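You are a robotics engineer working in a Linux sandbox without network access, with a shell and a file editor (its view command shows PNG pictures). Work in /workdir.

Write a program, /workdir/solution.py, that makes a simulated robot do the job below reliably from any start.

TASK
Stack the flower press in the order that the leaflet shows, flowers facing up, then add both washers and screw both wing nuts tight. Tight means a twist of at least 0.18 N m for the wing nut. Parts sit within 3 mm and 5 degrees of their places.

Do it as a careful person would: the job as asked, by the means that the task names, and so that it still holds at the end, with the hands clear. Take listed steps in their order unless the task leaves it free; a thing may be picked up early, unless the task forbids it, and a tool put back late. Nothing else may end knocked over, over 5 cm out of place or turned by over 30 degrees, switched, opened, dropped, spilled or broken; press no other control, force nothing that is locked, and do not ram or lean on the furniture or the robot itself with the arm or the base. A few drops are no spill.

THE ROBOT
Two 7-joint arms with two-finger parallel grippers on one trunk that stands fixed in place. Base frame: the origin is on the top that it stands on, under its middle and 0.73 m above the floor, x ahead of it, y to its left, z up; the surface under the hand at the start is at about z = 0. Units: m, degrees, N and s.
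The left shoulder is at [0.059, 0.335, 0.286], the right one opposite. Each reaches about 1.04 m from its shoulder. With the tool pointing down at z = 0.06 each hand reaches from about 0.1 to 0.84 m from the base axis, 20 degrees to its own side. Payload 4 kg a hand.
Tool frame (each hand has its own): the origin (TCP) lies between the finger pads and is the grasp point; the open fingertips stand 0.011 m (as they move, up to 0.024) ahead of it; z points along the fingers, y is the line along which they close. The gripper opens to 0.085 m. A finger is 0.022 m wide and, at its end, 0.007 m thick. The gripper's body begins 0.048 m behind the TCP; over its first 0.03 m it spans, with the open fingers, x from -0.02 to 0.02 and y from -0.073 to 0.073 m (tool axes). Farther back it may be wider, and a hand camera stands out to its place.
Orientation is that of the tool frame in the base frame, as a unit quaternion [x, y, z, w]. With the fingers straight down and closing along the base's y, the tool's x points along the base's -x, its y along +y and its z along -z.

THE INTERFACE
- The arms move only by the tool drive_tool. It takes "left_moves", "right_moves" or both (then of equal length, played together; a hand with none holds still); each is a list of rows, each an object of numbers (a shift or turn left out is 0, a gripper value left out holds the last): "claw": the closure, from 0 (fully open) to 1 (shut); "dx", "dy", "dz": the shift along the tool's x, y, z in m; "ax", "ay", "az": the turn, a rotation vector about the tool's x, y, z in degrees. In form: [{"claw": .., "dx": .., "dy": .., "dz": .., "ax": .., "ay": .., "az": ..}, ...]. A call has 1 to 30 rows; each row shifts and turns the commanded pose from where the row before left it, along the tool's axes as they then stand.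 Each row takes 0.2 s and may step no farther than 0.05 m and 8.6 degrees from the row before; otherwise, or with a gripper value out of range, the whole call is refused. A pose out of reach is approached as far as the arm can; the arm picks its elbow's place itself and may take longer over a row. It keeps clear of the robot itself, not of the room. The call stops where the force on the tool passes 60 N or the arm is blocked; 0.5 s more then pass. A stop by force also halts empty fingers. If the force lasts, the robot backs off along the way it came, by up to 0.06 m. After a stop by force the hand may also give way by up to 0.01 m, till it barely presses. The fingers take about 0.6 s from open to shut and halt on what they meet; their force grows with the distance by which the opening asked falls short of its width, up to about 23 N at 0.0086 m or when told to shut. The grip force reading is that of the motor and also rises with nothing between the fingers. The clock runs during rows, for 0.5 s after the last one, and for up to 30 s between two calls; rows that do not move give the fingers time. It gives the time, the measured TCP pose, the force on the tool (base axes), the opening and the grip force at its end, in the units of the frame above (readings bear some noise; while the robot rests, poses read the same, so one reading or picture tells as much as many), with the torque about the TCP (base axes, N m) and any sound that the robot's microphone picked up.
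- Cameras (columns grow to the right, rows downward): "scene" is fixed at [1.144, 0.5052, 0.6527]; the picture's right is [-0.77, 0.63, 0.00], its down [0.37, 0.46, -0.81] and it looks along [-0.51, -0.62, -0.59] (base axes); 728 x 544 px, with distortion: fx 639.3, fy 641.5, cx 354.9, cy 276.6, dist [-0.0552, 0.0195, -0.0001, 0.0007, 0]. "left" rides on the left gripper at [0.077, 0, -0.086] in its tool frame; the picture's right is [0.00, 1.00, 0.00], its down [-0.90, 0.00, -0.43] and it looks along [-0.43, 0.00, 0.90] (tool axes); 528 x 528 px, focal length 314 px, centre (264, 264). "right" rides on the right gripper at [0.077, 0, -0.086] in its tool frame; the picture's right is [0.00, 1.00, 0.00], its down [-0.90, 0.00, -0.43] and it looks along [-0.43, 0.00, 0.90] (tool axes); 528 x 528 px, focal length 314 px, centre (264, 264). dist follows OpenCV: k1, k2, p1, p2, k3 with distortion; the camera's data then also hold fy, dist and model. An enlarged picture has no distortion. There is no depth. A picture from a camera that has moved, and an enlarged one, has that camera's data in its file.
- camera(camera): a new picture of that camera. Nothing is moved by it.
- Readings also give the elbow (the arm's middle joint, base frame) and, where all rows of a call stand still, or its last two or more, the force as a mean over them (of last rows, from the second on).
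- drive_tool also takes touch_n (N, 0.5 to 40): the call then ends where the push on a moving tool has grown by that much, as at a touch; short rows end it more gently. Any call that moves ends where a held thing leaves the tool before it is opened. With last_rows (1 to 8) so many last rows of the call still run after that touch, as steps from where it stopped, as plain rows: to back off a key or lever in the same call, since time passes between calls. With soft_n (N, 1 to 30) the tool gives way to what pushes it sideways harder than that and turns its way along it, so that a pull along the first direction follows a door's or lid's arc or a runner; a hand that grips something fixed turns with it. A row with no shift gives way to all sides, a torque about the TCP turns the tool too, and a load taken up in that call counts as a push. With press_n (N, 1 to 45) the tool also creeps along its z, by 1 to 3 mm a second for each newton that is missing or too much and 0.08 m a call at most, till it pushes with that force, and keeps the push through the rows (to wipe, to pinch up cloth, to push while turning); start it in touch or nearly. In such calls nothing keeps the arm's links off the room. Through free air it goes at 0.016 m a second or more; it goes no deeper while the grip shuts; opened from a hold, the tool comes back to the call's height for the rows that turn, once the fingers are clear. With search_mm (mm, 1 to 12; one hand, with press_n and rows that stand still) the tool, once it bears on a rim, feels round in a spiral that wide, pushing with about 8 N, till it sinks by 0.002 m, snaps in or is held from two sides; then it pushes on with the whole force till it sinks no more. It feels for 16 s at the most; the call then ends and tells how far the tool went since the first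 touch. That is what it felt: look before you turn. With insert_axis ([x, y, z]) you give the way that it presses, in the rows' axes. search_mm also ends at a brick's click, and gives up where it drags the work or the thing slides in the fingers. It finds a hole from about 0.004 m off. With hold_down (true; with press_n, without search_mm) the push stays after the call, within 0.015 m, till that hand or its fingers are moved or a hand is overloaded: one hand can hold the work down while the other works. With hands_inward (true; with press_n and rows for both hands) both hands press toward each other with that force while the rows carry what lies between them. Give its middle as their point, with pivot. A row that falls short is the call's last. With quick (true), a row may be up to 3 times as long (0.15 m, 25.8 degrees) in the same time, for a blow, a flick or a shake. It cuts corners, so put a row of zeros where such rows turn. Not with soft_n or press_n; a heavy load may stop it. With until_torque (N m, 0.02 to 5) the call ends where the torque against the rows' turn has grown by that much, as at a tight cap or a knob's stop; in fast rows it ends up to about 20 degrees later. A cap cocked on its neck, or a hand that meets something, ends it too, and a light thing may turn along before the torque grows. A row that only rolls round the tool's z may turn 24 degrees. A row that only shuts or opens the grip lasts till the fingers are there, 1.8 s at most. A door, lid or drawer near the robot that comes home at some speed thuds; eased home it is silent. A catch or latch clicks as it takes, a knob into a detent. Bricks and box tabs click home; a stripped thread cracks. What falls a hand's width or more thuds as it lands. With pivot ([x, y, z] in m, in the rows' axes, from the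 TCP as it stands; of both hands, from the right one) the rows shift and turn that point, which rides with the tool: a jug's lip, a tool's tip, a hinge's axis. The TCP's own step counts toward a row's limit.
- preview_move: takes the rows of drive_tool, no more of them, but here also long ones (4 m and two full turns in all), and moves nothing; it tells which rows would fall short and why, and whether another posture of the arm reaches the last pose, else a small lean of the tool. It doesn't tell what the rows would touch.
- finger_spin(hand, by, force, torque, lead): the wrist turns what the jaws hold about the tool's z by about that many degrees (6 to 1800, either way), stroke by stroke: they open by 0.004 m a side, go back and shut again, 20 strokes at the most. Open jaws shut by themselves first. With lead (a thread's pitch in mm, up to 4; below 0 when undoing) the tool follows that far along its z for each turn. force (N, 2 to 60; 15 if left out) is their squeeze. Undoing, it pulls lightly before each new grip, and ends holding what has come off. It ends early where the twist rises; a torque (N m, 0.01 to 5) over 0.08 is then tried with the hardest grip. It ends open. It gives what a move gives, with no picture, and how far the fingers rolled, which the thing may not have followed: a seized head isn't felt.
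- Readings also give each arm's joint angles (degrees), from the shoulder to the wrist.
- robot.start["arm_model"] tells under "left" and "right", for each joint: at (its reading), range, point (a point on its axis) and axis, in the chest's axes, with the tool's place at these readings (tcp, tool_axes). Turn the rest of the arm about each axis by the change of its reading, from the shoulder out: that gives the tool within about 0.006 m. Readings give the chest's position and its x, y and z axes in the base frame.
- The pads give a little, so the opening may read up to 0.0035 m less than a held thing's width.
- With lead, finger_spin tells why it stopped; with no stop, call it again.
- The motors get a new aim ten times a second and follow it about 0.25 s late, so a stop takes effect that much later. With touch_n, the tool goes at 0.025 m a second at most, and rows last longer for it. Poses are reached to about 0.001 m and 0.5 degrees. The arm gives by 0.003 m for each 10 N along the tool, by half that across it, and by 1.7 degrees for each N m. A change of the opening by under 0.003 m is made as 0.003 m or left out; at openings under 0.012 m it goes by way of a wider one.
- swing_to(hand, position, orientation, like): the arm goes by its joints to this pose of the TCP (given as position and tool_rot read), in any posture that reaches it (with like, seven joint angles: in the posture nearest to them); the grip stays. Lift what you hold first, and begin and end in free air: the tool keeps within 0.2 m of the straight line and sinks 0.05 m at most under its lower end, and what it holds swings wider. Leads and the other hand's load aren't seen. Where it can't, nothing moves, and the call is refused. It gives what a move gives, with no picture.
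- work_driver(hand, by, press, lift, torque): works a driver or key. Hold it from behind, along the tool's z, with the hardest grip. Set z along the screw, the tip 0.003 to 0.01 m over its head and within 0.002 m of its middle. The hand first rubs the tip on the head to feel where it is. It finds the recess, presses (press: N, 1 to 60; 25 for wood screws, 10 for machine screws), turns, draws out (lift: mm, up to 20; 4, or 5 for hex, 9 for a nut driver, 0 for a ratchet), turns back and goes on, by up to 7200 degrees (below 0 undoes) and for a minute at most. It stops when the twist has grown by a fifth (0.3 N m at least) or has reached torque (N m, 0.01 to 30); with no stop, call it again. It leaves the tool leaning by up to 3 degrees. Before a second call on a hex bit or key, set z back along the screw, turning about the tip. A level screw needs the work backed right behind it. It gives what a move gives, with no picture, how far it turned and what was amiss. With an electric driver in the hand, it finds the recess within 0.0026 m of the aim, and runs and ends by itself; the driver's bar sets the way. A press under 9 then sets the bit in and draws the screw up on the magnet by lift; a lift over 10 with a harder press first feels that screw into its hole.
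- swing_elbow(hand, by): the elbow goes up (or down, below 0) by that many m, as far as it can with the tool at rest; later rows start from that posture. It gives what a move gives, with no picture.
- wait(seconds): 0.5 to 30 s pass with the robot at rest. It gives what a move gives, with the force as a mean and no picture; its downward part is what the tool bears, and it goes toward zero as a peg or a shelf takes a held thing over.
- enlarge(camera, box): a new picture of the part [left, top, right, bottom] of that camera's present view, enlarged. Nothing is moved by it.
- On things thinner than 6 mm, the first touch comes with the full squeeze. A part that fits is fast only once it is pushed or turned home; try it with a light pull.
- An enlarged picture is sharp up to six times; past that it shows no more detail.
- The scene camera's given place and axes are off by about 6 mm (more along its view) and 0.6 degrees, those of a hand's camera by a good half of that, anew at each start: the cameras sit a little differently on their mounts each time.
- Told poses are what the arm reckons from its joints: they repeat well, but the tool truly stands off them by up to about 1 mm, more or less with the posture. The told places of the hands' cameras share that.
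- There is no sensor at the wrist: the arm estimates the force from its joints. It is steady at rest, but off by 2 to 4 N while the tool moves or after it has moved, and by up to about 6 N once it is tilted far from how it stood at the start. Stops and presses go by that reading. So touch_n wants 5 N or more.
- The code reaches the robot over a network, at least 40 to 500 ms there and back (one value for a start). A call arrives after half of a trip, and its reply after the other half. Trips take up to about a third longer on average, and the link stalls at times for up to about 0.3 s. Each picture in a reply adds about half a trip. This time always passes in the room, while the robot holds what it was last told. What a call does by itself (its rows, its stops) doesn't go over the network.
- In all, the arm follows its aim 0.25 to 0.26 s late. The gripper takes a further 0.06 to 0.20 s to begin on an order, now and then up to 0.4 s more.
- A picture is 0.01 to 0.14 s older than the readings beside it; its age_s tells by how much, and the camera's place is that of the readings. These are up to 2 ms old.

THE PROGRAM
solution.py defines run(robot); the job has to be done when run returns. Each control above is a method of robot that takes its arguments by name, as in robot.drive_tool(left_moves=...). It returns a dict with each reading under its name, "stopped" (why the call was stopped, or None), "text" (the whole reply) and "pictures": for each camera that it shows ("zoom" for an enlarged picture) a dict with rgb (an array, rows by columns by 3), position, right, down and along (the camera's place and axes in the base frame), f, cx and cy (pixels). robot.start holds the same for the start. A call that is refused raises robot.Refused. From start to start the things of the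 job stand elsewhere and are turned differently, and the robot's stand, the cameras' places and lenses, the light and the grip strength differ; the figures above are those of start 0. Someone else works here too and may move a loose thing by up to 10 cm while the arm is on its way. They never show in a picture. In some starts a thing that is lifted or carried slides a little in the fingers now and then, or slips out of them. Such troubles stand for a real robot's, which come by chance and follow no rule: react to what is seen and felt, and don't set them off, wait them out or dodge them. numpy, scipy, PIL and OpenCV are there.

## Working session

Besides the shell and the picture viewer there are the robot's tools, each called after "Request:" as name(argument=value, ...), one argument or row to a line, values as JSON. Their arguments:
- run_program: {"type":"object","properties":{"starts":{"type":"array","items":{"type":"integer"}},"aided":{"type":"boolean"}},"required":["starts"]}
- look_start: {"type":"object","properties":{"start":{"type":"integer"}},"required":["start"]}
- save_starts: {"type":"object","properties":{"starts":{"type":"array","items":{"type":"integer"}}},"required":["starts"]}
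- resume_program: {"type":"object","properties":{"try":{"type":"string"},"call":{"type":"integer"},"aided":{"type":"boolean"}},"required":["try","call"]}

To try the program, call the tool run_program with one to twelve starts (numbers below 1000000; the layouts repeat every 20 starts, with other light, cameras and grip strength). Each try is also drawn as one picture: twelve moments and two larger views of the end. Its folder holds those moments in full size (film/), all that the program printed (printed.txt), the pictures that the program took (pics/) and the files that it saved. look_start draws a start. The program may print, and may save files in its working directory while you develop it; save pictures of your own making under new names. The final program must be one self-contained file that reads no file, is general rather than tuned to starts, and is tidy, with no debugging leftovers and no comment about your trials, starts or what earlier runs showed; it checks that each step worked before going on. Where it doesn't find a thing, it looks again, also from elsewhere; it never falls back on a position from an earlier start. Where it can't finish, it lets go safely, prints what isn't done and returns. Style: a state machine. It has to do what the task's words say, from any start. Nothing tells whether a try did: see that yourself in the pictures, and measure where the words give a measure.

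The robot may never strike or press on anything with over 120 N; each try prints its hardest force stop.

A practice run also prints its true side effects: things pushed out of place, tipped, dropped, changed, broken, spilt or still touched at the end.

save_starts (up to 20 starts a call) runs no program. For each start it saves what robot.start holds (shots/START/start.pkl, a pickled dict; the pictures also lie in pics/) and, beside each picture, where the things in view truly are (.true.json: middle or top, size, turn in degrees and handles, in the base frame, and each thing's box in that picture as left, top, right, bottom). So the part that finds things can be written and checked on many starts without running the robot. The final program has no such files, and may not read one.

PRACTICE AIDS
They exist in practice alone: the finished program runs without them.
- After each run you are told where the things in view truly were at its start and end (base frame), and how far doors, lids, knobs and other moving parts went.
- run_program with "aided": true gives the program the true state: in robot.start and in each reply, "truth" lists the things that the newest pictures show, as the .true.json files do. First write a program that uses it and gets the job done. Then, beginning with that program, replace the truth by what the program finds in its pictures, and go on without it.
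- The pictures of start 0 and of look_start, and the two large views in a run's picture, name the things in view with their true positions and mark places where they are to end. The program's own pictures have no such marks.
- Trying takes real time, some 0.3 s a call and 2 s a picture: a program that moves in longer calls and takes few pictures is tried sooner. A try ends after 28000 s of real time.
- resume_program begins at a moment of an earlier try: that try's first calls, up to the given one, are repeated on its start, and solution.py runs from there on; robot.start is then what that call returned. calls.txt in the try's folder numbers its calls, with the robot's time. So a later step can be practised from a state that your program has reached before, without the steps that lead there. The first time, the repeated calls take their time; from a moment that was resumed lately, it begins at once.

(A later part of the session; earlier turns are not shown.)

```bash
cd /workdir && cat dev/p4_arm.py
```

```text
# ---------------------------------------------------------------- the arms
#
# A pose is (x, y, z, azimuth, lean). The fingers always close along a level line. The
# azimuth is the side on which the hand's camera stands; a positive lean tips the fingers
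# toward that side, which brings the camera on top.

CARRY_Z = 0.116
HIGH_Z = 0.37
FULL_OPENING = 0.085
ARM_REACH = 0.716
JOINT_MARGIN = np.array([10, 10, 10, 6, 10, 6, 14])
ELBOW_SWIVEL = 15.0
LINK_RADIUS = 0.062
ARM_STIFFNESS = np.array([5000.0, 5000.0, 3000.0])


def hand_spheres(opening):
    """Spheres (x, y, z, radius) in the tool frame: two for the fingertips, then hand, camera and wrist."""
    pairs = [(0, opening / 2 + 0.003, 0.010, 0.012), (0, 0.012 + 0.39 * opening, -0.035, 0.020),
             (0, 0.041 + 0.13 * opening, -0.065, 0.022), (0.06, 0.028, -0.14, 0.030)]
    single = [(0, 0, -0.105, 0.043), (0, 0, -0.15, 0.045), (0, 0, -0.2, 0.045), (0, 0, -0.25, 0.046),
              (0, 0, -0.31, 0.052), (-0.035, 0, -0.092, 0.024), (0.08, 0, -0.095, 0.024)]
    return np.array([(x, side * y, z, r) for x, y, z, r in pairs for side in (1, -1)] + single)


def tool_axes(azimuth, lean):
    side, a = heading(np.asarray(azimuth, float)), np.radians(np.asarray(lean, float))[..., None]
    x, z = side * np.cos(a) + UP * np.sin(a), side * np.sin(a) - UP * np.cos(a)
    return np.stack([x, np.cross(z, x), z], axis=-1)


def tool_frame(pose):
    return rigid(tool_axes(pose[3], pose[4]), pose[:3])


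def pose_of(frame):
    azimuth = bearing(np.cross(UP, frame[:3, 1]))
    return np.array([*frame[:3, 3], azimuth, np.degrees(np.arctan2(frame[:3, 2] @ heading(azimuth), -frame[2, 2]))])


def pose_with(point_in_tool, place, azimuth, lean=0.0):
    """The pose that brings a point of the tool frame to a place."""
    return np.array([*(place - tool_axes(azimuth, lean) @ point_in_tool), azimuth, lean])


def moved(pose, shift):
    return pose + np.array([*shift, 0.0, 0.0])


def raised(pose, z):
    return moved(pose, UP * (z - pose[2]))


def between(waypoints, stride=0.047, turn=8.3):
    """Poses at even steps along straight lines through the waypoints."""
    poses = [waypoints[0]]
    for a, b in zip(waypoints, waypoints[1:]):
        count = np.ceil(max(np.linalg.norm((b - a)[:3]) / stride, np.linalg.norm((b - a)[3:]) / turn, 1))
        poses += list(np.linspace(a, b, int(count) + 1)[1:])
    return np.array(poses)


def elbow_room(bodies, other):
    """How well bodies of one arm stay off a body of the other, on the scale of Arm.ease."""
    distances = np.linalg.norm(bodies[0][:, :, None] - other[0][0], axis=-1) - bodies[1][:, None] - other[1]
    return (distances.min((1, 2)) - 0.012) / 0.03


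@dataclass
class Load:
    """A part in a hand: the part as it lay, and its frame in the tool frame."""
    part: Part
    frame: np.ndarray


class Room:
    """What the arms have to keep clear of. The holder is the arm that holds the press down, if one does."""

    def __init__(self):
        self.board = self.leaflet = self.press = self.holder = None
        self.stack_top = BOARD_Z + THICKNESS["base"]
        self.post_radius, self.post_top = BOLT_RADIUS, BOLT_TOP_Z

    def on_press(self, z, turn=0.0):
        """A level frame over the middle of the press."""
        return self.press @ level_frame(UP * (z - BOARD_Z), turn)

    def press_bodies(self):
        """Corners of the stack and of the two bolts with what sits on them."""
        stack = box_corners(*np.outer(PLATE_SIZE, (0.5, -0.5)), (BOARD_Z, self.stack_top))
        post = np.vstack([ring(self.post_radius, 12, z)[0] for z in (self.stack_top, self.post_top)])
        return [apply(self.on_press(0.0), body) for body in (stack, post + (HOLE_X, 0, 0), post - (HOLE_X, 0, 0))]

    def floor_under(self, point):
        """Height of the stack, the board or the table, whichever is next below a point."""
        if self.press is not None and point[2] > self.stack_top and self.to_press(at_height(point, BOARD_Z)) == 0:
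            return self.stack_top
        return BOARD_Z if board_margin(self.board, point) > 0 else 0.001

    def to_press(self, points):
        x, y, z = np.moveaxis(np.abs(apply(invert(self.on_press(0.0)), points)), -1, 0)
        stack = np.maximum([x - PLATE_SIZE[0] / 2, y - PLATE_SIZE[1] / 2, z - self.stack_top], 0.0)
        post = np.maximum([np.hypot(x - HOLE_X, y) - self.post_radius, z - self.post_top], 0.0)
        return np.minimum(np.linalg.norm(stack, axis=0), np.linalg.norm(post, axis=0))

    def to_leaflet(self, points):
        if self.leaflet is None:
            return np.ones(points.shape[:-1])
        x, y, z = np.moveaxis(apply(invert(self.leaflet), points), -1, 0)
        face, top = z * np.cos(LEAFLET_SLOPE) - y * np.sin(LEAFLET_SLOPE), LEAFLET_SIZE[1] * np.sin(LEAFLET_SLOPE)
        return np.max([face, z - top, np.abs(x) - LEAFLET_SIZE[0] / 2, y - 0.2], axis=0)

    def to_work(self, points):
        """Distance to the board with its parts, the press, and whatever lies beyond the board's ends."""
        floor = np.full(points.shape[:-1], RAIL_Z + 0.004)
        if self.board is not None:
            along = np.abs(apply(invert(self.board), points)[..., 0])
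            floor += np.clip(2 * (along - BOARD_SIZE[0] / 2), 0.0, 0.1)
        above = points[..., 2] - floor
        return above if self.press is None else np.minimum(above, self.to_press(points))


class Arm:
    """One arm with its gripper and camera."""

    def __init__(self, robot, side, room):
        self.robot, self.side, self.room = robot, side, room
        self.reading = robot.start
        self.outward = 1.0 if side == "left" else -1.0
        model, chest = robot.start["arm_model"][side], np.array(robot.start["chest position"])
        self.shoulder, elbow, wrist = np.array(model["point"])[[1, 3, 5]] + chest
        tcp, axes = model["tcp"] + chest, np.array(model["tool_axes"]).T
        self.lengths = np.linalg.norm([elbow - self.shoulder, wrist - elbow, tcp - wrist], axis=1)
        self.limits = np.array(model["range"], float)
        self.aim = self.frame
        self.lens = View(robot.start["pictures"][side])
        self.camera_in_tool = invert(rigid(axes, self.frame[:3, 3])) @ self.lens.told
        self.mount = self.load = None
        self.parked = False

    # -- readings

    def read(self, name):
        return self.reading[f"{self.side}_{name}"]

    @property
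    def frame(self):
        return rigid(Rotation.from_quat(self.read("tool_rot")).as_matrix(), self.read("position"))

    @property
    def pose(self):
        return pose_of(self.frame)

    @property
    def opening(self):
        return self.read("gripper_width")

    # -- reach

    def _joint_angles(self, elbow, wrist, axes):
        """The turn about each joint's axis, from the axis before it to the one after it."""
        upper, fore, hand = unit(elbow - self.shoulder), unit(wrist - elbow), axes[..., 2]
        up = np.broadcast_to(UP, upper.shape)
        chain = np.stack([np.broadcast_to(heading(0.0), upper.shape), up, unit(np.cross(up, upper)), upper,
                          unit(np.cross(upper, fore)), fore, unit(np.cross(fore, hand)), hand, axes[..., 0]], axis=-2)
        before, axis, after = chain[..., :-2, :], chain[..., 1:-1, :], chain[..., 2:, :]
        turns = np.degrees(np.arctan2((np.cross(before, after) * axis).sum(-1), (before * after).sum(-1)))
        out = self.outward
        return wrap(turns * [-out, 1, out, 1, out, 1, out] + [90 * out, 0, 0, 0, 0, 0, -90 * out])

    def posture(self, poses, swivel=ELBOW_SWIVEL):
        """Joint angles, elbow and wrist for poses, with the elbow swung outward by `swivel`."""
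        axes = tool_axes(poses[..., 3], poses[..., 4])
        wrist = poses[..., :3] - self.lengths[2] * axes[..., 2]
        span = np.linalg.norm(wrist - self.shoulder, axis=-1, keepdims=True)
        line = (wrist - self.shoulder) / span
        ahead = (self.lengths[0] ** 2 - self.lengths[1] ** 2 + span ** 2) / (2 * span)
        top = unit(UP - line[..., 2:] * line)
        sideways = top * np.cos(np.radians(swivel)) + self.outward * np.cross(top, line) * np.sin(np.radians(swivel))
        elbow = self.shoulder + ahead * line + np.sqrt(np.maximum(self.lengths[0] ** 2 - ahead ** 2, 1e-6)) * sideways
        return self._joint_angles(elbow, wrist, axes), elbow, wrist

    def body(self, poses, opening, elbow=None):
        """Spheres around the hand and the links for each pose: their centres and their radii."""
        _, planned_elbow, wrist = self.posture(poses)
        elbow = planned_elbow if elbow is None else np.broadcast_to(elbow, wrist.shape)
        spheres = hand_spheres(opening)
        hand = poses[:, None, :3] + np.einsum("nij,kj->nki", tool_axes(poses[:, 3], poses[:, 4]), spheres[:, :3])
        links = np.stack([a + t * (b - a) for a, b in ((self.shoulder, elbow), (elbow, wrist))
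                          for t in np.linspace(0.25, 1, 6)], axis=1)
        return np.concatenate([hand, links], axis=1), np.concatenate([spheres[:, 3], np.full(links.shape[1], LINK_RADIUS)])

    def ease(self, poses, opening=FULL_OPENING):
        """How comfortably the arm takes each pose: below 0 it cannot, from 1 on it has room to spare."""
        poses = np.atleast_2d(poses)
        joints, elbow, wrist = self.posture(poses)
        forward = (unit(elbow - self.shoulder) * unit((wrist - self.shoulder) * (1, 1, 0))).sum(-1)
        slack = np.minimum(joints - self.limits[:, 0], self.limits[:, 1] - joints) - JOINT_MARGIN
        centres, radii = self.body(poses, opening)
        margins = [slack.min(-1) / 20, (np.abs(joints[:, 5]) - 18) / 20, (forward - 0.05) / 0.2,
                   (ARM_REACH - np.linalg.norm(wrist - self.shoulder, axis=-1)) / 0.03,
                   ((self.room.to_work(centres) - radii)[:, 2:].min(-1) - 0.002) / 0.012,
                   ((self.room.to_leaflet(centres) - radii).min(-1) - 0.004) / 0.025]
        holder = self.room.holder
        if holder not in (None, self):
            margins.append(elbow_room((centres, radii), holder.body(holder.pose[None], 0.0, holder.read("elbow"))))
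        return np.min(margins, axis=0)

    def is_twisted(self):
        """Whether the arm has drifted far from the posture that the plans assume."""
        joints = self.read("joint angles")
        elbow = self.posture(self.pose)[1]
        return joints[1] < 0 or np.abs(joints[:5]).max() > 150 or np.linalg.norm(elbow - self.read("elbow")) > 0.2

    def _ways(self, start, end):
        """Lists of waypoints worth trying between two poses; they keep a comfortable distance from the shoulder."""
        def via(z, share_of_way, share_of_turn):
            outward = at_height(start + share_of_way * (end - start), 0.0) - at_height(self.shoulder, 0.0)
            place = self.shoulder + unit(outward) * np.clip(np.linalg.norm(outward), 0.42, 0.66 if z < HIGH_Z else 0.57)
            return np.array([*place[:2], z, start[3] + share_of_turn * (end - start)[3], 0.0])

        yield []
        for z in (0.2, HIGH_Z):
            above_start, above_end = ([raised(pose, max(z, pose[2]))] for pose in (start, end))
            vias = [[via(z, *shares)] for shares in itertools.product((0.5, 0.2, 0.8, 0, 1), (0.5, 0, 1))]
            arcs = [[via(z, share, np.clip(share + lead, 0, 1)) for share in (0.0, 0.35, 0.65, 1.0)] for lead in (0, 0.5, -0.5)]
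            for way in vias + arcs + [arc[1:3] for arc in arcs]:
                yield from (way, way + above_end, above_start + way)

    def route(self, start, goal):
        """Waypoints from one raised pose to another that keep within the joints' ranges and well clear of things."""
        least = min(0.0, *self.ease([start, goal])) - 0.15
        turn = wrap(goal[3] - start[3])
        best, best_cost = None, np.inf
        for azimuth in start[3] + np.array([turn, turn - np.copysign(360, turn)]):
            end = np.array([*goal[:3], azimuth, goal[4]])
            for way in self._ways(start, end):
                poses = between([start, *way, end])
                if len(poses) >= best_cost:
                    continue
                ease = self.ease(poses)
                sweep = (self.room.to_leaflet(poses[:, :3]) - 0.075) / 0.04
                from_ends = np.minimum(np.arange(len(poses)), np.arange(len(poses))[::-1])
                comfort = np.minimum(ease + 0.15 * from_ends * (from_ends < 4), 1.0)
                cost = len(poses) + 10 * (1 - comfort.min()) + 40 * np.maximum(1 - sweep, 0).max()
                if ease.min() >= least and sweep.min() >= min(0.0, sweep[0], sweep[-1]) - 0.1 and cost < best_cost:
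                    best, best_cost = [*way, end], cost
        if best is None:
            raise Setback(f"no clear way for the {self.side} arm")
        return best

    # -- motion: rows_* give rows and carry the aim along, play runs them

    def rows_to(self, *waypoints, stride=0.047):
        start = pose_of(self.aim)
        start[3] = waypoints[0][3] + wrap(start[3] - waypoints[0][3])
        rows = []
        for pose in between([start, *waypoints], stride)[1:]:
            step = invert(self.aim) @ tool_frame(pose)
            shift, turn = step[:3, 3].round(4), Rotation.from_matrix(step[:3, :3]).as_rotvec(degrees=True).round(1)
            rows.append(dict(zip(("dx", "dy", "dz", "ax", "ay", "az"), [*shift.tolist(), *turn.tolist()])))
            self.aim = self.aim @ nudge([*shift, *np.radians(turn)])
        return rows

    def rows_roll(self, angle, step=22.5):
        """A turn about the tool's own axis, clockwise as seen from the wrist."""
        count = max(int(np.ceil(abs(angle) / step - 1e-6)), 1)
        self.aim = self.aim @ level_frame(0 * UP, angle)
        return count * [{"az": float(angle / count)}]

    def rows_advance(self, distance):
        self.aim = self.aim @ level_frame(distance * UP, 0.0)
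        return [{"dz": float(distance)}]

    def rows_relax(self):
        """Take any push off the tool."""
        return self.rows_to(np.array([*self.pose[:3], *pose_of(self.aim)[3:]]))

    @staticmethod
    def rows_open(*openings):
        return [{"claw": float(np.clip(1 - opening / FULL_OPENING, 0, 1))} for opening in openings]

    def play(self, rows, **options):
        """Run rows; True if they all ran."""
        for first in range(0, len(rows), 30):
            try:
                self.reading = self.robot.drive_tool(**{f"{self.side}_moves": rows[first:first + 30]}, **options)
            except self.robot.Refused as refusal:
                self.aim = self.frame
                raise Setback(f"a move was refused: {refusal}") from refusal
            stop = self.reading["stopped"] or ""
            if stop:
                rep(self, 'stop')
                self.aim = self.frame
            if self.load and (self.opening < 0.0015 or "left the tool" in stop):
                kind, self.load = self.load.part.kind, None
                raise Setback(f"the {kind} slipped out of the fingers")
            if stop:
                return False
        return True

    def move(self, pose, stride=0.04, **options):
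        """Go straight to a pose nearby; True unless a touch ended the move."""
        self.parked = False
        done = self.play(self.rows_to(pose, stride=stride), **options)
        if np.linalg.norm(self.frame[:3, 3] - self.aim[:3, 3]) > 0.012:
            self.aim = self.frame
            raise Setback(f"the {self.side} arm fell short")
        return done

    def rise(self, z=CARRY_Z):
        pose = pose_of(self.aim)
        if pose[2] < z - 0.004:
            self.move(raised(pose, z))

    def close_in(self, pose, heights=(0.010, 0.004, 0.0)):
        """Come down to a pose in steps, taking out what the joints' friction leaves over; gives the pose aimed at."""
        trim = np.zeros(5)
        for height in (*heights, 0.0, 0.0):
            goal = moved(pose, height * UP)
            self.move(goal + trim)
            miss = goal - self.pose
            miss[3] = wrap(miss[3])
            if height == 0 and np.linalg.norm(miss[:2]) < 0.00045:
                break
            trim += 0.8 * miss
        return pose_of(self.aim)

    def travel(self, goal, opening=None):
        """Go to a raised pose by a clear way; the fingers may be set to an opening meanwhile."""
        self.rise()
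        self.parked = False
        start = pose_of(self.aim)
        rows = self.rows_to(start, *self.route(start, goal))[1:]
        if opening is not None:
            rows = [{**rows[0], **self.rows_open(opening)[0]}, *rows[1:], *(3 - len(rows)) * [{}]]
        self.play(rows)
        miss = invert(tool_frame(goal)) @ self.frame
        note(posture_text(self))
        if np.linalg.norm(miss[:3, 3]) > 0.006 or Rotation.from_matrix(miss[:3, :3]).magnitude() > 0.04:
            note('SHORT', goal, self.pose, self.reading['text'][:700])
            self.aim = self.frame
            raise Setback(f"the {self.side} arm fell short")
        self._take_out_drift()

    def _take_out_drift(self):
        """Rows are relative, so over a long way the aim drifts from the robot's: by whatever exceeds the joints' slack."""
        miss = invert(self.aim) @ self.frame
        parts = (miss[:3, 3], 0.0008), (Rotation.from_matrix(miss[:3, :3]).as_rotvec(), np.radians(0.35))
        self.aim = self.aim @ nudge(np.concatenate([unit(part) * max(np.linalg.norm(part) - slack, 0.0) for part, slack in parts]))

    def park(self, swing=False):
        """Wait high up at the robot's side, in the posture that the plans assume."""
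        if self.parked:
            return
        spot = at_height(self.shoulder + 0.43 * heading(42 * self.outward), HIGH_Z)
        poses = np.array([(*spot, azimuth, 0.0) for azimuth in range(0, 360, 10)])
        pose = poses[np.abs(self.posture(poses)[0][:, 6] - np.clip(self.read("joint angles")[6], -80, 80)).argmin()]
        joints = self.posture(pose)[0]
        try:
            self.move(raised(self.pose, HIGH_Z)) if swing else self.travel(pose)
        except Setback:
            if self.pose[2] < HIGH_Z - 0.04:
                raise
        if np.abs(joints - self.read("joint angles")).max() > 45 or gap(self.pose, spot) > 0.02:
            quaternion = Rotation.from_matrix(tool_axes(*pose[3:])).as_quat()
            self.reading = self.robot.swing_to(hand=self.side, position=spot.tolist(), orientation=quaternion.tolist(),
                                               like=joints.tolist())
            self.aim = tool_frame(pose)
        self.parked = True

    def bear_down(self, force, tare):
        """Press straight down with about this force and give way sideways, until rows_relax ends it."""
        for _ in range(8):
            excess = self.read("ft_force") - tare - force * UP
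            if np.abs(excess).max() < 3.5:
                break
            self.play(self.rows_to(moved(pose_of(self.aim), np.clip(excess / ARM_STIFFNESS, -0.003, 0.003))))
            note('bear', (self.aim - self.frame)[:3, 3] * 1000, self.read("ft_force"), self.pose)

    # -- the fingers

    def grasp(self, part, least, most):
        """Shut the fingers on a part and check its width."""
        self.play(self.rows_open(0.0))
        rep(self, 'grasp')
        if not least < self.opening < most:
            raise Setback(f"the fingers missed the {part.kind}")
        self.load = Load(part, invert(self.frame) @ part.frame)

    def lift(self):
        """Raise the load gently and straight up, higher if it hangs aslant."""
        pose, part = pose_of(self.aim), self.load.part
        dip = max(part.centre[2] - part.corners()[:, 2].min() - 0.015, 0.0)
        self.play(self.rows_to(moved(pose, 0.01 * UP), stride=0.005)
                  + self.rows_to(raised(pose, max(pose[2] + 0.03, CARRY_Z + dip)), stride=0.04))

    def release(self, opening, z):
        """Take any push off, open the fingers and draw back up to a height."""
        self.load = None
        rows = self.rows_relax() if self.pose[2] > self.aim[2, 3] + 0.002 else []
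        self.play(rows + self.rows_open(opening))
        self.rise(z)

    # -- the camera

    def _view(self, picture):
        view = View(picture, self.mount)
        view.tool = view.told @ invert(self.camera_in_tool)
        inner, tip = self.opening / 2, fingertip_reach(self.opening)
        bodies = [box_corners((-0.022, 0.022), (-0.05, 0.05), (-0.07, -0.046))]
        for side in (1, -1):
            bodies.append(box_corners((-0.013, 0.013), side * np.array([inner - 0.0015, inner + 0.012]), (-0.02, tip + 0.002)))
            bodies.append(np.vstack([box_corners((-0.02, 0.02), side * np.array([inner - 0.002, inner + 0.028]), [tip - 0.03]),
                                     box_corners((-0.02, 0.02), side * np.array([min(inner, 0.015), 0.08]), [-0.06])]))
        return view.without(*[apply(view.tool, corners) for corners in bodies])

    def look(self):
        return self._view(self.robot.camera(camera=self.side)["pictures"][self.side])

    def look_closely(self, points, margin):
        """An enlarged picture of the part of the view around these points."""
        self.lens.told = self.frame @ self.camera_in_tool
        box = box_around(self.lens, points, margin)
        return self._view(self.robot.enlarge(camera=self.side, box=box)["pictures"]["zoom"])


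def box_around(view, points, margin):
    points = np.atleast_2d(points)
    pixels = view.project(points)
    low, high = pixels.min(0), pixels.max(0)
    half = (high - low) / 2 + margin * view.pixels_per_metre(points.mean(0))
    half = np.clip((half / view.size).max(), 1 / 12, 0.5) * view.size
    centre = np.clip((low + high) / 2, half, view.size - half)
    return [int(round(n)) for n in (*(centre - half), *(centre + half))]
```

```bash
cd /workdir && sed -n 1,400p dev/p5_job.py
```

```text
# ---------------------------------------------------------------- grips

LEANS = (0, 10, -10, 20, -18, 28, 36, 44)
PLATE_OPENING = 0.070
WASHER_OPENING = 0.034
NUT_OPENING = 0.042
HUB_OPENING = 0.028
HUB_WIDTHS = (0.011, 0.0148)
NUT_VIEW_Z = CARRY_Z + 0.006


@dataclass
class Plan:
    """One way for an arm to do a step: the poses that it has to take, and what comes after it."""
    arm: Arm
    poses: list
    opening: float
    cost: float = 0.0
    part: Part = None
    then: object = None


def pose_for(in_hand, goal):
    """The pose that brings a frame which rides with the tool as near as can be to a goal frame."""
    azimuth, lean = pose_of(goal @ invert(in_hand))[3:]
    return pose_with(in_hand[:3, 3], goal[:3, 3], azimuth, lean)


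def lean_to_level(in_hand):
    """The lean at which the z axis of a frame that rides with the tool points up."""
    return float(np.degrees(np.arctan2(in_hand[0, 2], -in_hand[2, 2])))


def over(pose):
    return raised(pose, max(CARRY_Z, pose[2] + 0.06))


def pinch(place, lowest, width, azimuth, lean=0.0):
    """The pose that brings the fingertips, closed to a width, to a place but no lower than a height."""
    z = max(place[2], lowest + 0.009 * abs(np.sin(np.radians(lean))))
    return pose_with((0, 0, fingertip_reach(width)), at_height(place, z), azimuth, lean)


def lowest_fingertip(pose, width):
    return apply(tool_frame(pose), box_corners((-0.009, 0.009), [0], [fingertip_reach(width)]))[:, 2].min()


def finger_prints(pose, opening, width):
    """Points that the fingertips sweep as they close from an opening to a width."""
    ys = np.linspace(width / 2 + 0.003, opening / 2 + 0.007, 4)
    return apply(tool_frame(pose), box_corners(np.linspace(-0.011, 0.011, 5), [*ys, *-ys], [fingertip_reach(width)]))


def plate_grip(plate, floor, azimuth, lean, offset=0.0, overhang=0.0045):
    """The pose in which the fingertips take a plate by its long edges and reach a little below it."""
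    thickness = THICKNESS[plate.kind]
    spare = np.clip(plate.centre[2] - thickness - floor - 0.0045, -0.0005, 0.0025)
    place = apply(plate.frame, (offset, 0, -min(thickness + overhang, 0.0095)))
    return pinch(place, floor + spare, PLATE_SIZE[1], azimuth, lean)


def press_viewpoints(centre, azimuth, lean, asides=(0.07, -0.07), depths=(0.10, 0.085)):
    """Poses from which the camera sees both bolts past the fingers and what they hold."""
    poses = np.array([pose_with((0.045 + 0.0005 * min(lean, 0), aside, depth), at_height(centre, BOLT_TOP_Z), azimuth, lean)
                      for aside in asides for depth in depths])
    poses[:, 2] = np.maximum(poses[:, 2], CARRY_Z)
    return poses


def bolt_poses(top, point_in_tool, azimuth, lean):
    """The pose from which a held point and a bolt's top are both seen, and the one that joins them."""
    viewpoint = pose_with(np.add(point_in_tool, (0.028, 0, 0)), top + 0.02 * UP, azimuth, lean)
    return [raised(viewpoint, max(viewpoint[2], CARRY_Z)), pose_with(point_in_tool, top, azimuth, lean)]


# ---------------------------------------------------------------- the job

STROKE_STEP = 22.5
HOLDING_SPOTS = np.array([(-0.028, 0.0, 0.0), (-0.034, 0.014, 0.0), (-0.034, -0.014, 0.0)])
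HOLDING_LEANS = (-60, -55, -50, -45, -40, -30, 40, 50, 60, 70)
HOLDING_FORCE = 25.0
TIGHT_OPENING = 0.0146
TIGHT_TWIST = 0.85
EASED_BY = 2.5
MOST_STEPS = 18
MOST_SETBACKS = 10
MOST_STATES = 120


class Job:
    """The state machine. Each state is a method that does one thing, checks it, and gives the next state."""

    def __init__(self, robot):
        self.robot, self.room = robot, Room()
        self.arms = [Arm(robot, side, self.room) for side in ("left", "right")]
        self.arm, self.to_calibrate = self.arms[1], list(self.arms)
        self.overview = None
        self.steps, self.done = [], 0
        self.loose, self.false_leads, self.vacated = [], [], []
        self.nutted, self.tight_at = set(), {}
        self.search_places = [0.0, 0.22, -0.22]
        self.mishap, self.press_in_doubt = None, False
        self.setbacks = self.misses = self.states_run = 0
        self.random, self.whim = np.random.default_rng(0), np.zeros(4)

    def run(self, state):
        while state is not None:
            note_state(self, state)
            try:
                state = state()
            except (Setback, self.robot.Refused) as setback:
                print(f"Setback: {setback}.")
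                self.setbacks += 1
                self.whim = self.random.normal(0.0, 0.1 * min(self.setbacks, 3), 4)
                state = self.recover
            self.states_run += 1
            if state is not None and (self.setbacks > MOST_SETBACKS or self.states_run > MOST_STATES):
                state = self.finish

    # -- progress: a step is a kind of part and, for washers and nuts, the bolt (1 or -1) that it goes on

    @property
    def wanted(self):
        return self.steps[self.done][0]

    @property
    def end(self):
        return self.steps[self.done][1]

    @property
    def stacked(self):
        return ["base"] + [kind for kind, _ in self.steps[:self.done] if kind in KIT]

    @property
    def bolt(self):
        return bolt_top(self.room.press, self.end)

    @property
    def seat(self):
        """Height of a washer's top on the lid, where a nut comes to rest."""
        return self.room.stack_top + WASHER_THICKNESS

    def step_done(self):
        self.room.stack_top += THICKNESS.get(self.wanted, 0.0)
        self.done += 1
        self.setbacks = self.misses = self.states_run = 0
        self.mishap, self.false_leads, self.whim = None, [], np.zeros(4)
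        note('STEP DONE', self.done, dump(self))
        return self.next_step

    # -- choosing and moving

    def best(self, plans, least_ease=-0.3):
        """The plan that an arm takes best, and its merit. After a setback a whim favours other ways than before."""
        best, best_merit = None, -np.inf
        for plan in sorted(plans, key=lambda plan: plan.cost):
            azimuth, lean = plan.poses[0][3:]
            cost = plan.cost + self.whim @ (plan.arm.outward, *heading(azimuth)[:2], lean / 30)
            cost += 0.06 * (plan.arm is not self.arm) + abs(wrap(azimuth - plan.arm.pose[3])) / 4000
            if 0.7 - cost > best_merit:
                ease = plan.arm.ease(plan.poses, plan.opening).min()
                merit = min(ease, 0.7) - cost - 3.0 * (ease < 0)
                if ease > least_ease and merit > best_merit:
                    best, best_merit = plan, merit
        return best, best_merit

    def choose(self, plans):
        plan, merit = self.best(plans)
        if plan is None:
            raise Setback("no arm can get there")
        note('plan', plan.arm.side, plan.poses[0], merit)
        return plan

    def go(self, plan):
        """Take a plan's first pose, with the other arm out of the way unless it holds the press."""
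        self.arm = plan.arm
        for other in self.arms:
            if self.room.holder is None and (other is not self.arm or other.is_twisted()):
                other.park()
        self.arm.travel(plan.poses[0], None if self.arm.load else plan.opening)
        return plan

    def look_over(self, spot):
        """A picture of the ground around a spot."""
        across, middle = bearing(self.room.board[:3, 1]), self.room.board[:3, 3]
        plans = [Plan(arm, [pose_with((0, 0, 0.25), at_height(spot + pull * (middle - spot), BOARD_Z), across + turn, lean)],
                      FULL_OPENING, abs(wrap(turn, 180)) / 200 + lean / 100 + 2 * pull)
                 for arm, turn, lean, pull in itertools.product(self.arms, range(0, 360, 30), (0, 12, 25), (0, 0.25, 0.5))]
        return self.go(self.choose(plans)).arm.look()

    # -- keeping track of the parts

    def in_stock(self):
        return [part for part in self.loose if part.kind == self.wanted]

    def cover_of(self, plate):
        return next((other for other in self.loose
                     if other is not plate and other.kind == plate.under and plate.overlap(other, 0.004)[0] > 0), None)

    def stack_overlap(self, plate):
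        return plate.overlap(Part("base", self.room.press), 0.01)[0]

    def plates_in(self, view, spot, size):
        levels = (0.018, 0.027) + ((0.011, 0.04, 0.055, 0.07, 0.085) if self.setbacks else ())
        return [plate for plate in measure_plates(view, spot, size, levels, self.room.board)
                if plate.kind != "base" and not (plate.kind == self.stacked[-1] and self.stack_overlap(plate) > 0.7)]

    def small_parts_in(self, view, spot, size):
        """Loose washers or nuts, whichever are wanted, on the board and on the lid."""
        finder, z = (find_nuts, BOARD_Z) if self.wanted == "nut" else (find_washers, RAIL_Z)
        stack, *posts = self.room.press_bodies()
        found = finder(view.without(stack, *posts), level_frame(at_height(spot, z), 0.0), (size, size))
        if not self.setbacks:
            return [part for part in found if board_margin(self.room.board, part.centre) > 0]
        on_lid = finder(view, self.room.on_press(self.room.stack_top), PLATE_SIZE)
        return found + [part for part in on_lid if min(gap(part.centre, bolt_top(self.room.press, end)) for end in (1, -1)) > 0.011]

    def take_stock(self, view, spot, size):
        """Note the loose parts of the sort now wanted that a picture shows around a spot."""
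        found = (self.plates_in if self.wanted in KIT else self.small_parts_in)(view, spot, size)
        found = [part for part in found if all(gap(part.centre, lead) > 0.02 for lead in self.false_leads)]
        for part in found:
            part.view = view
        self.loose = found + [old for old in self.loose
                              if not any(new.kind == old.kind and gap(new.centre, old.centre) < 0.02 for new in found)]
        note('stock', stock_text(found))
        return found

    def approach(self, plan, tolerance):
        """Go over a part and look at it again; gives it as it lies now, or None if it is no longer there."""
        old = self.go(plan).part
        self.loose.remove(old)
        for part in self.take_stock(self.arm.look(), old.centre, 0.26):
            if part.kind == old.kind and gap(part.centre, old.centre) < tolerance:
                return part
        self.mishap, self.misses = old.centre, self.misses + 1
        if self.misses % 3 == 0:
            raise Setback(f"the {old.kind} is not where it was seen")
        return None

    def dismiss(self, part):
        """What did not stand a close look is passed over until a search finds nothing else."""
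        self.loose.remove(part)
        self.false_leads.append(part.centre)
        return self.next_step

    def ground_around(self, part):
        """How much room there is at points beside a part, as a function."""
        if part.view is None:
            return self.room.to_press
        ground = Ground(part.view.without(part.corners(0.002), *self.room.press_bodies()), self.room.board)
        return lambda points: np.minimum(ground.clearance(points), self.room.to_press(points) - 0.003)

    def pick_up(self, part, least, most):
        self.arm.grasp(part, least, most)
        self.loose.remove(part)
        self.arm.lift()

    def update_load(self, zoom, frame, support):
        """Note how a small part sits in the hand. Its height there is taken as known until something goes amiss."""
        load = self.arm.load
        note('in hand', slip_text(zoom.tool @ load.frame, frame), support)
        if support < 0.6:
            raise Setback(f"the {load.part.kind} cannot be made out in the hand")
        frame = zoom.settle(frame, (zoom.tool @ load.frame)[2, 3], 0.0 if self.setbacks % 2 else 0.002)
        load.frame = invert(zoom.tool) @ frame
        return frame

    def sight_press(self, view):
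        """Update the press's place from the plate that is on top of it; False if the picture does not show that."""
        known = self.room.board if self.room.press is None else self.room.press
        tops = [plate for plate in measure_plates(view, known[:3, 3], 0.45, [self.room.stack_top], self.room.board)
                if plate.kind == self.stacked[-1]
                and abs(plate.centre[2] - self.room.stack_top) < (0.013 if self.arm.mount is None else 0.004)]
        if tops:
            top, yaw = min(tops, key=lambda plate: gap(plate.centre, known[:3, 3])), bearing(known[:3, 0])
            self.room.press = level_frame(at_height(top.centre, BOARD_Z), yaw + wrap(top.yaw - yaw, 180))
            note('press', top.centre, top.yaw)
        return bool(tops)

    def sight_bolts(self, view):
        """Update the press's place from both bolts; gives the sightings (view, end, pixel)."""
        sightings, tops = [], []
        radius, scales, slack = (0.022, (0.93, 0.98, 1.03, 1.08), 0.015) if self.arm.mount is None else (0.01, (1.0,), 0.0025)
        for end in (1, -1):
            guess = bolt_top(self.room.press, end)
            zoom = self.arm.look_closely(guess, radius + 0.006)
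            tops.append(find_bolt(zoom, guess, radius, scales) if view.sees(guess)[0] else None)
            if tops[-1] is None:
                raise Setback("the bolts are not in sight")
            sightings.append((zoom, end, zoom.project(tops[-1])))
        if abs(gap(*tops) - 2 * HOLE_X) > slack:
            raise Setback("what was seen are not the two bolts")
        note('bolts', (press_between(tops) - self.room.press)[:2, 3] * 1000, gap(*tops) * 1000, bearing(tops[0] - tops[1]))
        self.room.press = press_between(tops)
        return sightings

    def sight_bolt(self, zoom):
        """Update the place of the bolt now worked on; False if the picture does not show its top."""
        top = find_bolt(zoom, self.bolt, 0.009)
        if top is not None:
            note('bolt', (top - self.bolt)[:2] * 1000)
            self.room.press = translated(self.room.press, top - self.bolt)
        return top is not None

    # -- states: getting ready

    def next_step(self):
        if not self.steps:
            return self.find_workplace
        if self.done == len(self.steps):
            return self.finish
        if self.to_calibrate or self.press_in_doubt:
            return self.locate_press
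        if self.wanted == "nut" and self.end in self.nutted:
            return self.revisit_press
        if not self.in_stock():
            return self.search
        return {"washer": self.take_washer, "nut": self.take_nut}.get(self.wanted, self.take_plate)

    def find_workplace(self):
        """Find the board and the leaflet from the fixed camera or, failing that, from a raised hand."""
        for arm in self.arms:
            arm.park(swing=True)
        if self.setbacks % 3 == 2:
            self.arm.travel(np.array([0.5, 0.1 * self.arm.outward, 0.4, 0.0, 15.0]))
            self.overview = self.arm.look()
        else:
            self.overview = View(self.robot.camera(camera="scene")["pictures"]["scene"])
        self.room.board = find_board(self.overview)
        self.room.leaflet = find_leaflet(self.overview, self.room.board)
        if self.setbacks % 3 == 1:
            corners = apply(leaflet_sheet(self.room.leaflet), rectangle_outline(LEAFLET_SIZE)[0])
            zoom = self.robot.enlarge(camera="scene", box=box_around(self.overview, corners, 0.02))["pictures"]["zoom"]
            self.plan_steps(read_order(View(zoom), self.room.leaflet))
            return self.next_step
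        return self.read_leaflet

    def read_leaflet(self):
        """Read the leaflet from close by, and correct by its place what was found from afar."""
        leaflet = self.room.leaflet
        target, facing = apply(leaflet_sheet(leaflet), leaflet_cell(2)), bearing(-leaflet[:3, 1])
        plans = [Plan(arm, [pose_with(apply(arm.camera_in_tool, distance * UP), target, facing + turn, lean)], FULL_OPENING,
                      abs(turn) / 100 + abs(lean + 5) / 100)
                 for arm, distance, turn, lean in itertools.product(self.arms, (0.31, 0.35), (0, 15, -15), (0, -10, -20, -30))]
        view = self.go(self.choose(plans)).arm.look()
        leaflet, support = fit_leaflet(view, leaflet, (0.03, 0.03, 0.004, 0.005, 0.005, 0.03), (0.04, 0.025, 0.012, 0.004))
        note('leaflet', (leaflet - self.room.leaflet)[:3, 3] * 1000, leaflet[:3, 3], bearing(leaflet[:3, 0]), support)
        if support < 0.7:
            raise Setback("the leaflet is not in sight")
        order = read_order(view, leaflet)
        seen, _ = fit_leaflet(self.overview, self.room.leaflet, (0.03, 0.03, 0.03, 0.012, 0.012, 0.012), (0.005, 0.003))
        self.overview.mount = invert(self.overview.told) @ leaflet @ invert(seen) @ self.overview.frame
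        self.room.board, self.room.leaflet = find_board(self.overview), leaflet
        note('board', self.room.board[:3, 3], bearing(self.room.board[:3, 0]), order)
        self.plan_steps(order)
        return self.next_step

    def plan_steps(self, order):
        self.steps = [(kind, 0) for kind in order] + [("washer", 1), ("washer", -1), ("nut", 1), ("nut", -1)]

    def locate_press(self):
        spot = (self.room.board if self.room.press is None else self.room.press)[:3, 3]
        view = self.look_over(spot)
        found = self.sight_press(view)
        if self.room.press is not None:
            self.take_stock(view, spot, 0.5)
            if self.wanted in KIT and any(self.stack_overlap(plate) > 0 for plate in self.in_stock()) and not self.to_calibrate:
                return self.take_plate
        if not found:
            raise Setback("the press is not in sight")
        self.press_in_doubt = False
        return self.calibrate if self.to_calibrate else self.revisit_press if self.setbacks else self.next_step

    def calibrate(self):
        """Find where a hand's camera sits by looking at the bolts from several sides."""
        arm = self.arm if self.arm in self.to_calibrate else self.to_calibrate[0]
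        centre, along = self.room.press[:3, 3], bearing(self.room.press[:3, 0])
        plans = []
        for turn, depth in zip((0, 90, 180, 270), 2 * (0.11, 0.07)):
            plans.append(self.best([Plan(arm, press_viewpoints(centre, along + turn + slack, lean, [0.0], [depth]), FULL_OPENING,
                                         abs(lean) / 100 + abs(slack) / 400)
                                    for slack in (0, 25, -25) for lean in LEANS], 0.0)[0])
        plans = sorted(filter(None, plans), key=lambda plan: arm.posture(plan.poses[0])[0][6])
        if len(plans) >= 2 and self.setbacks < MOST_SETBACKS - 3:
            sightings = []
            for plan in plans[::1 if arm.read("joint angles")[6] < 0 else -1]:
                sightings += self.sight_bolts(self.go(plan).arm.look())
            mount, press, miss = fit_mount(sightings, self.room.press)
            note('calibrated', arm.side, mount[:3, 3] * 1000, np.degrees(cv2.Rodrigues(mount[:3, :3])[0].ravel()), miss * 1000, len(sightings), press[:2, 3], bearing(press[:3, 0]))
            if miss > 0.001:
                raise Setback("the sightings of the bolts do not agree")
            arm.mount, self.room.press = mount, press
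        self.to_calibrate.remove(arm)
        return self.calibrate if self.to_calibrate else self.next_step

    def search(self):
        """Look over the board, part by part, until the wanted part is found."""
        aside = (0.0, 0.0, -0.13, 0.1)[self.setbacks % 4]
        mishap, self.mishap = self.mishap, None
```

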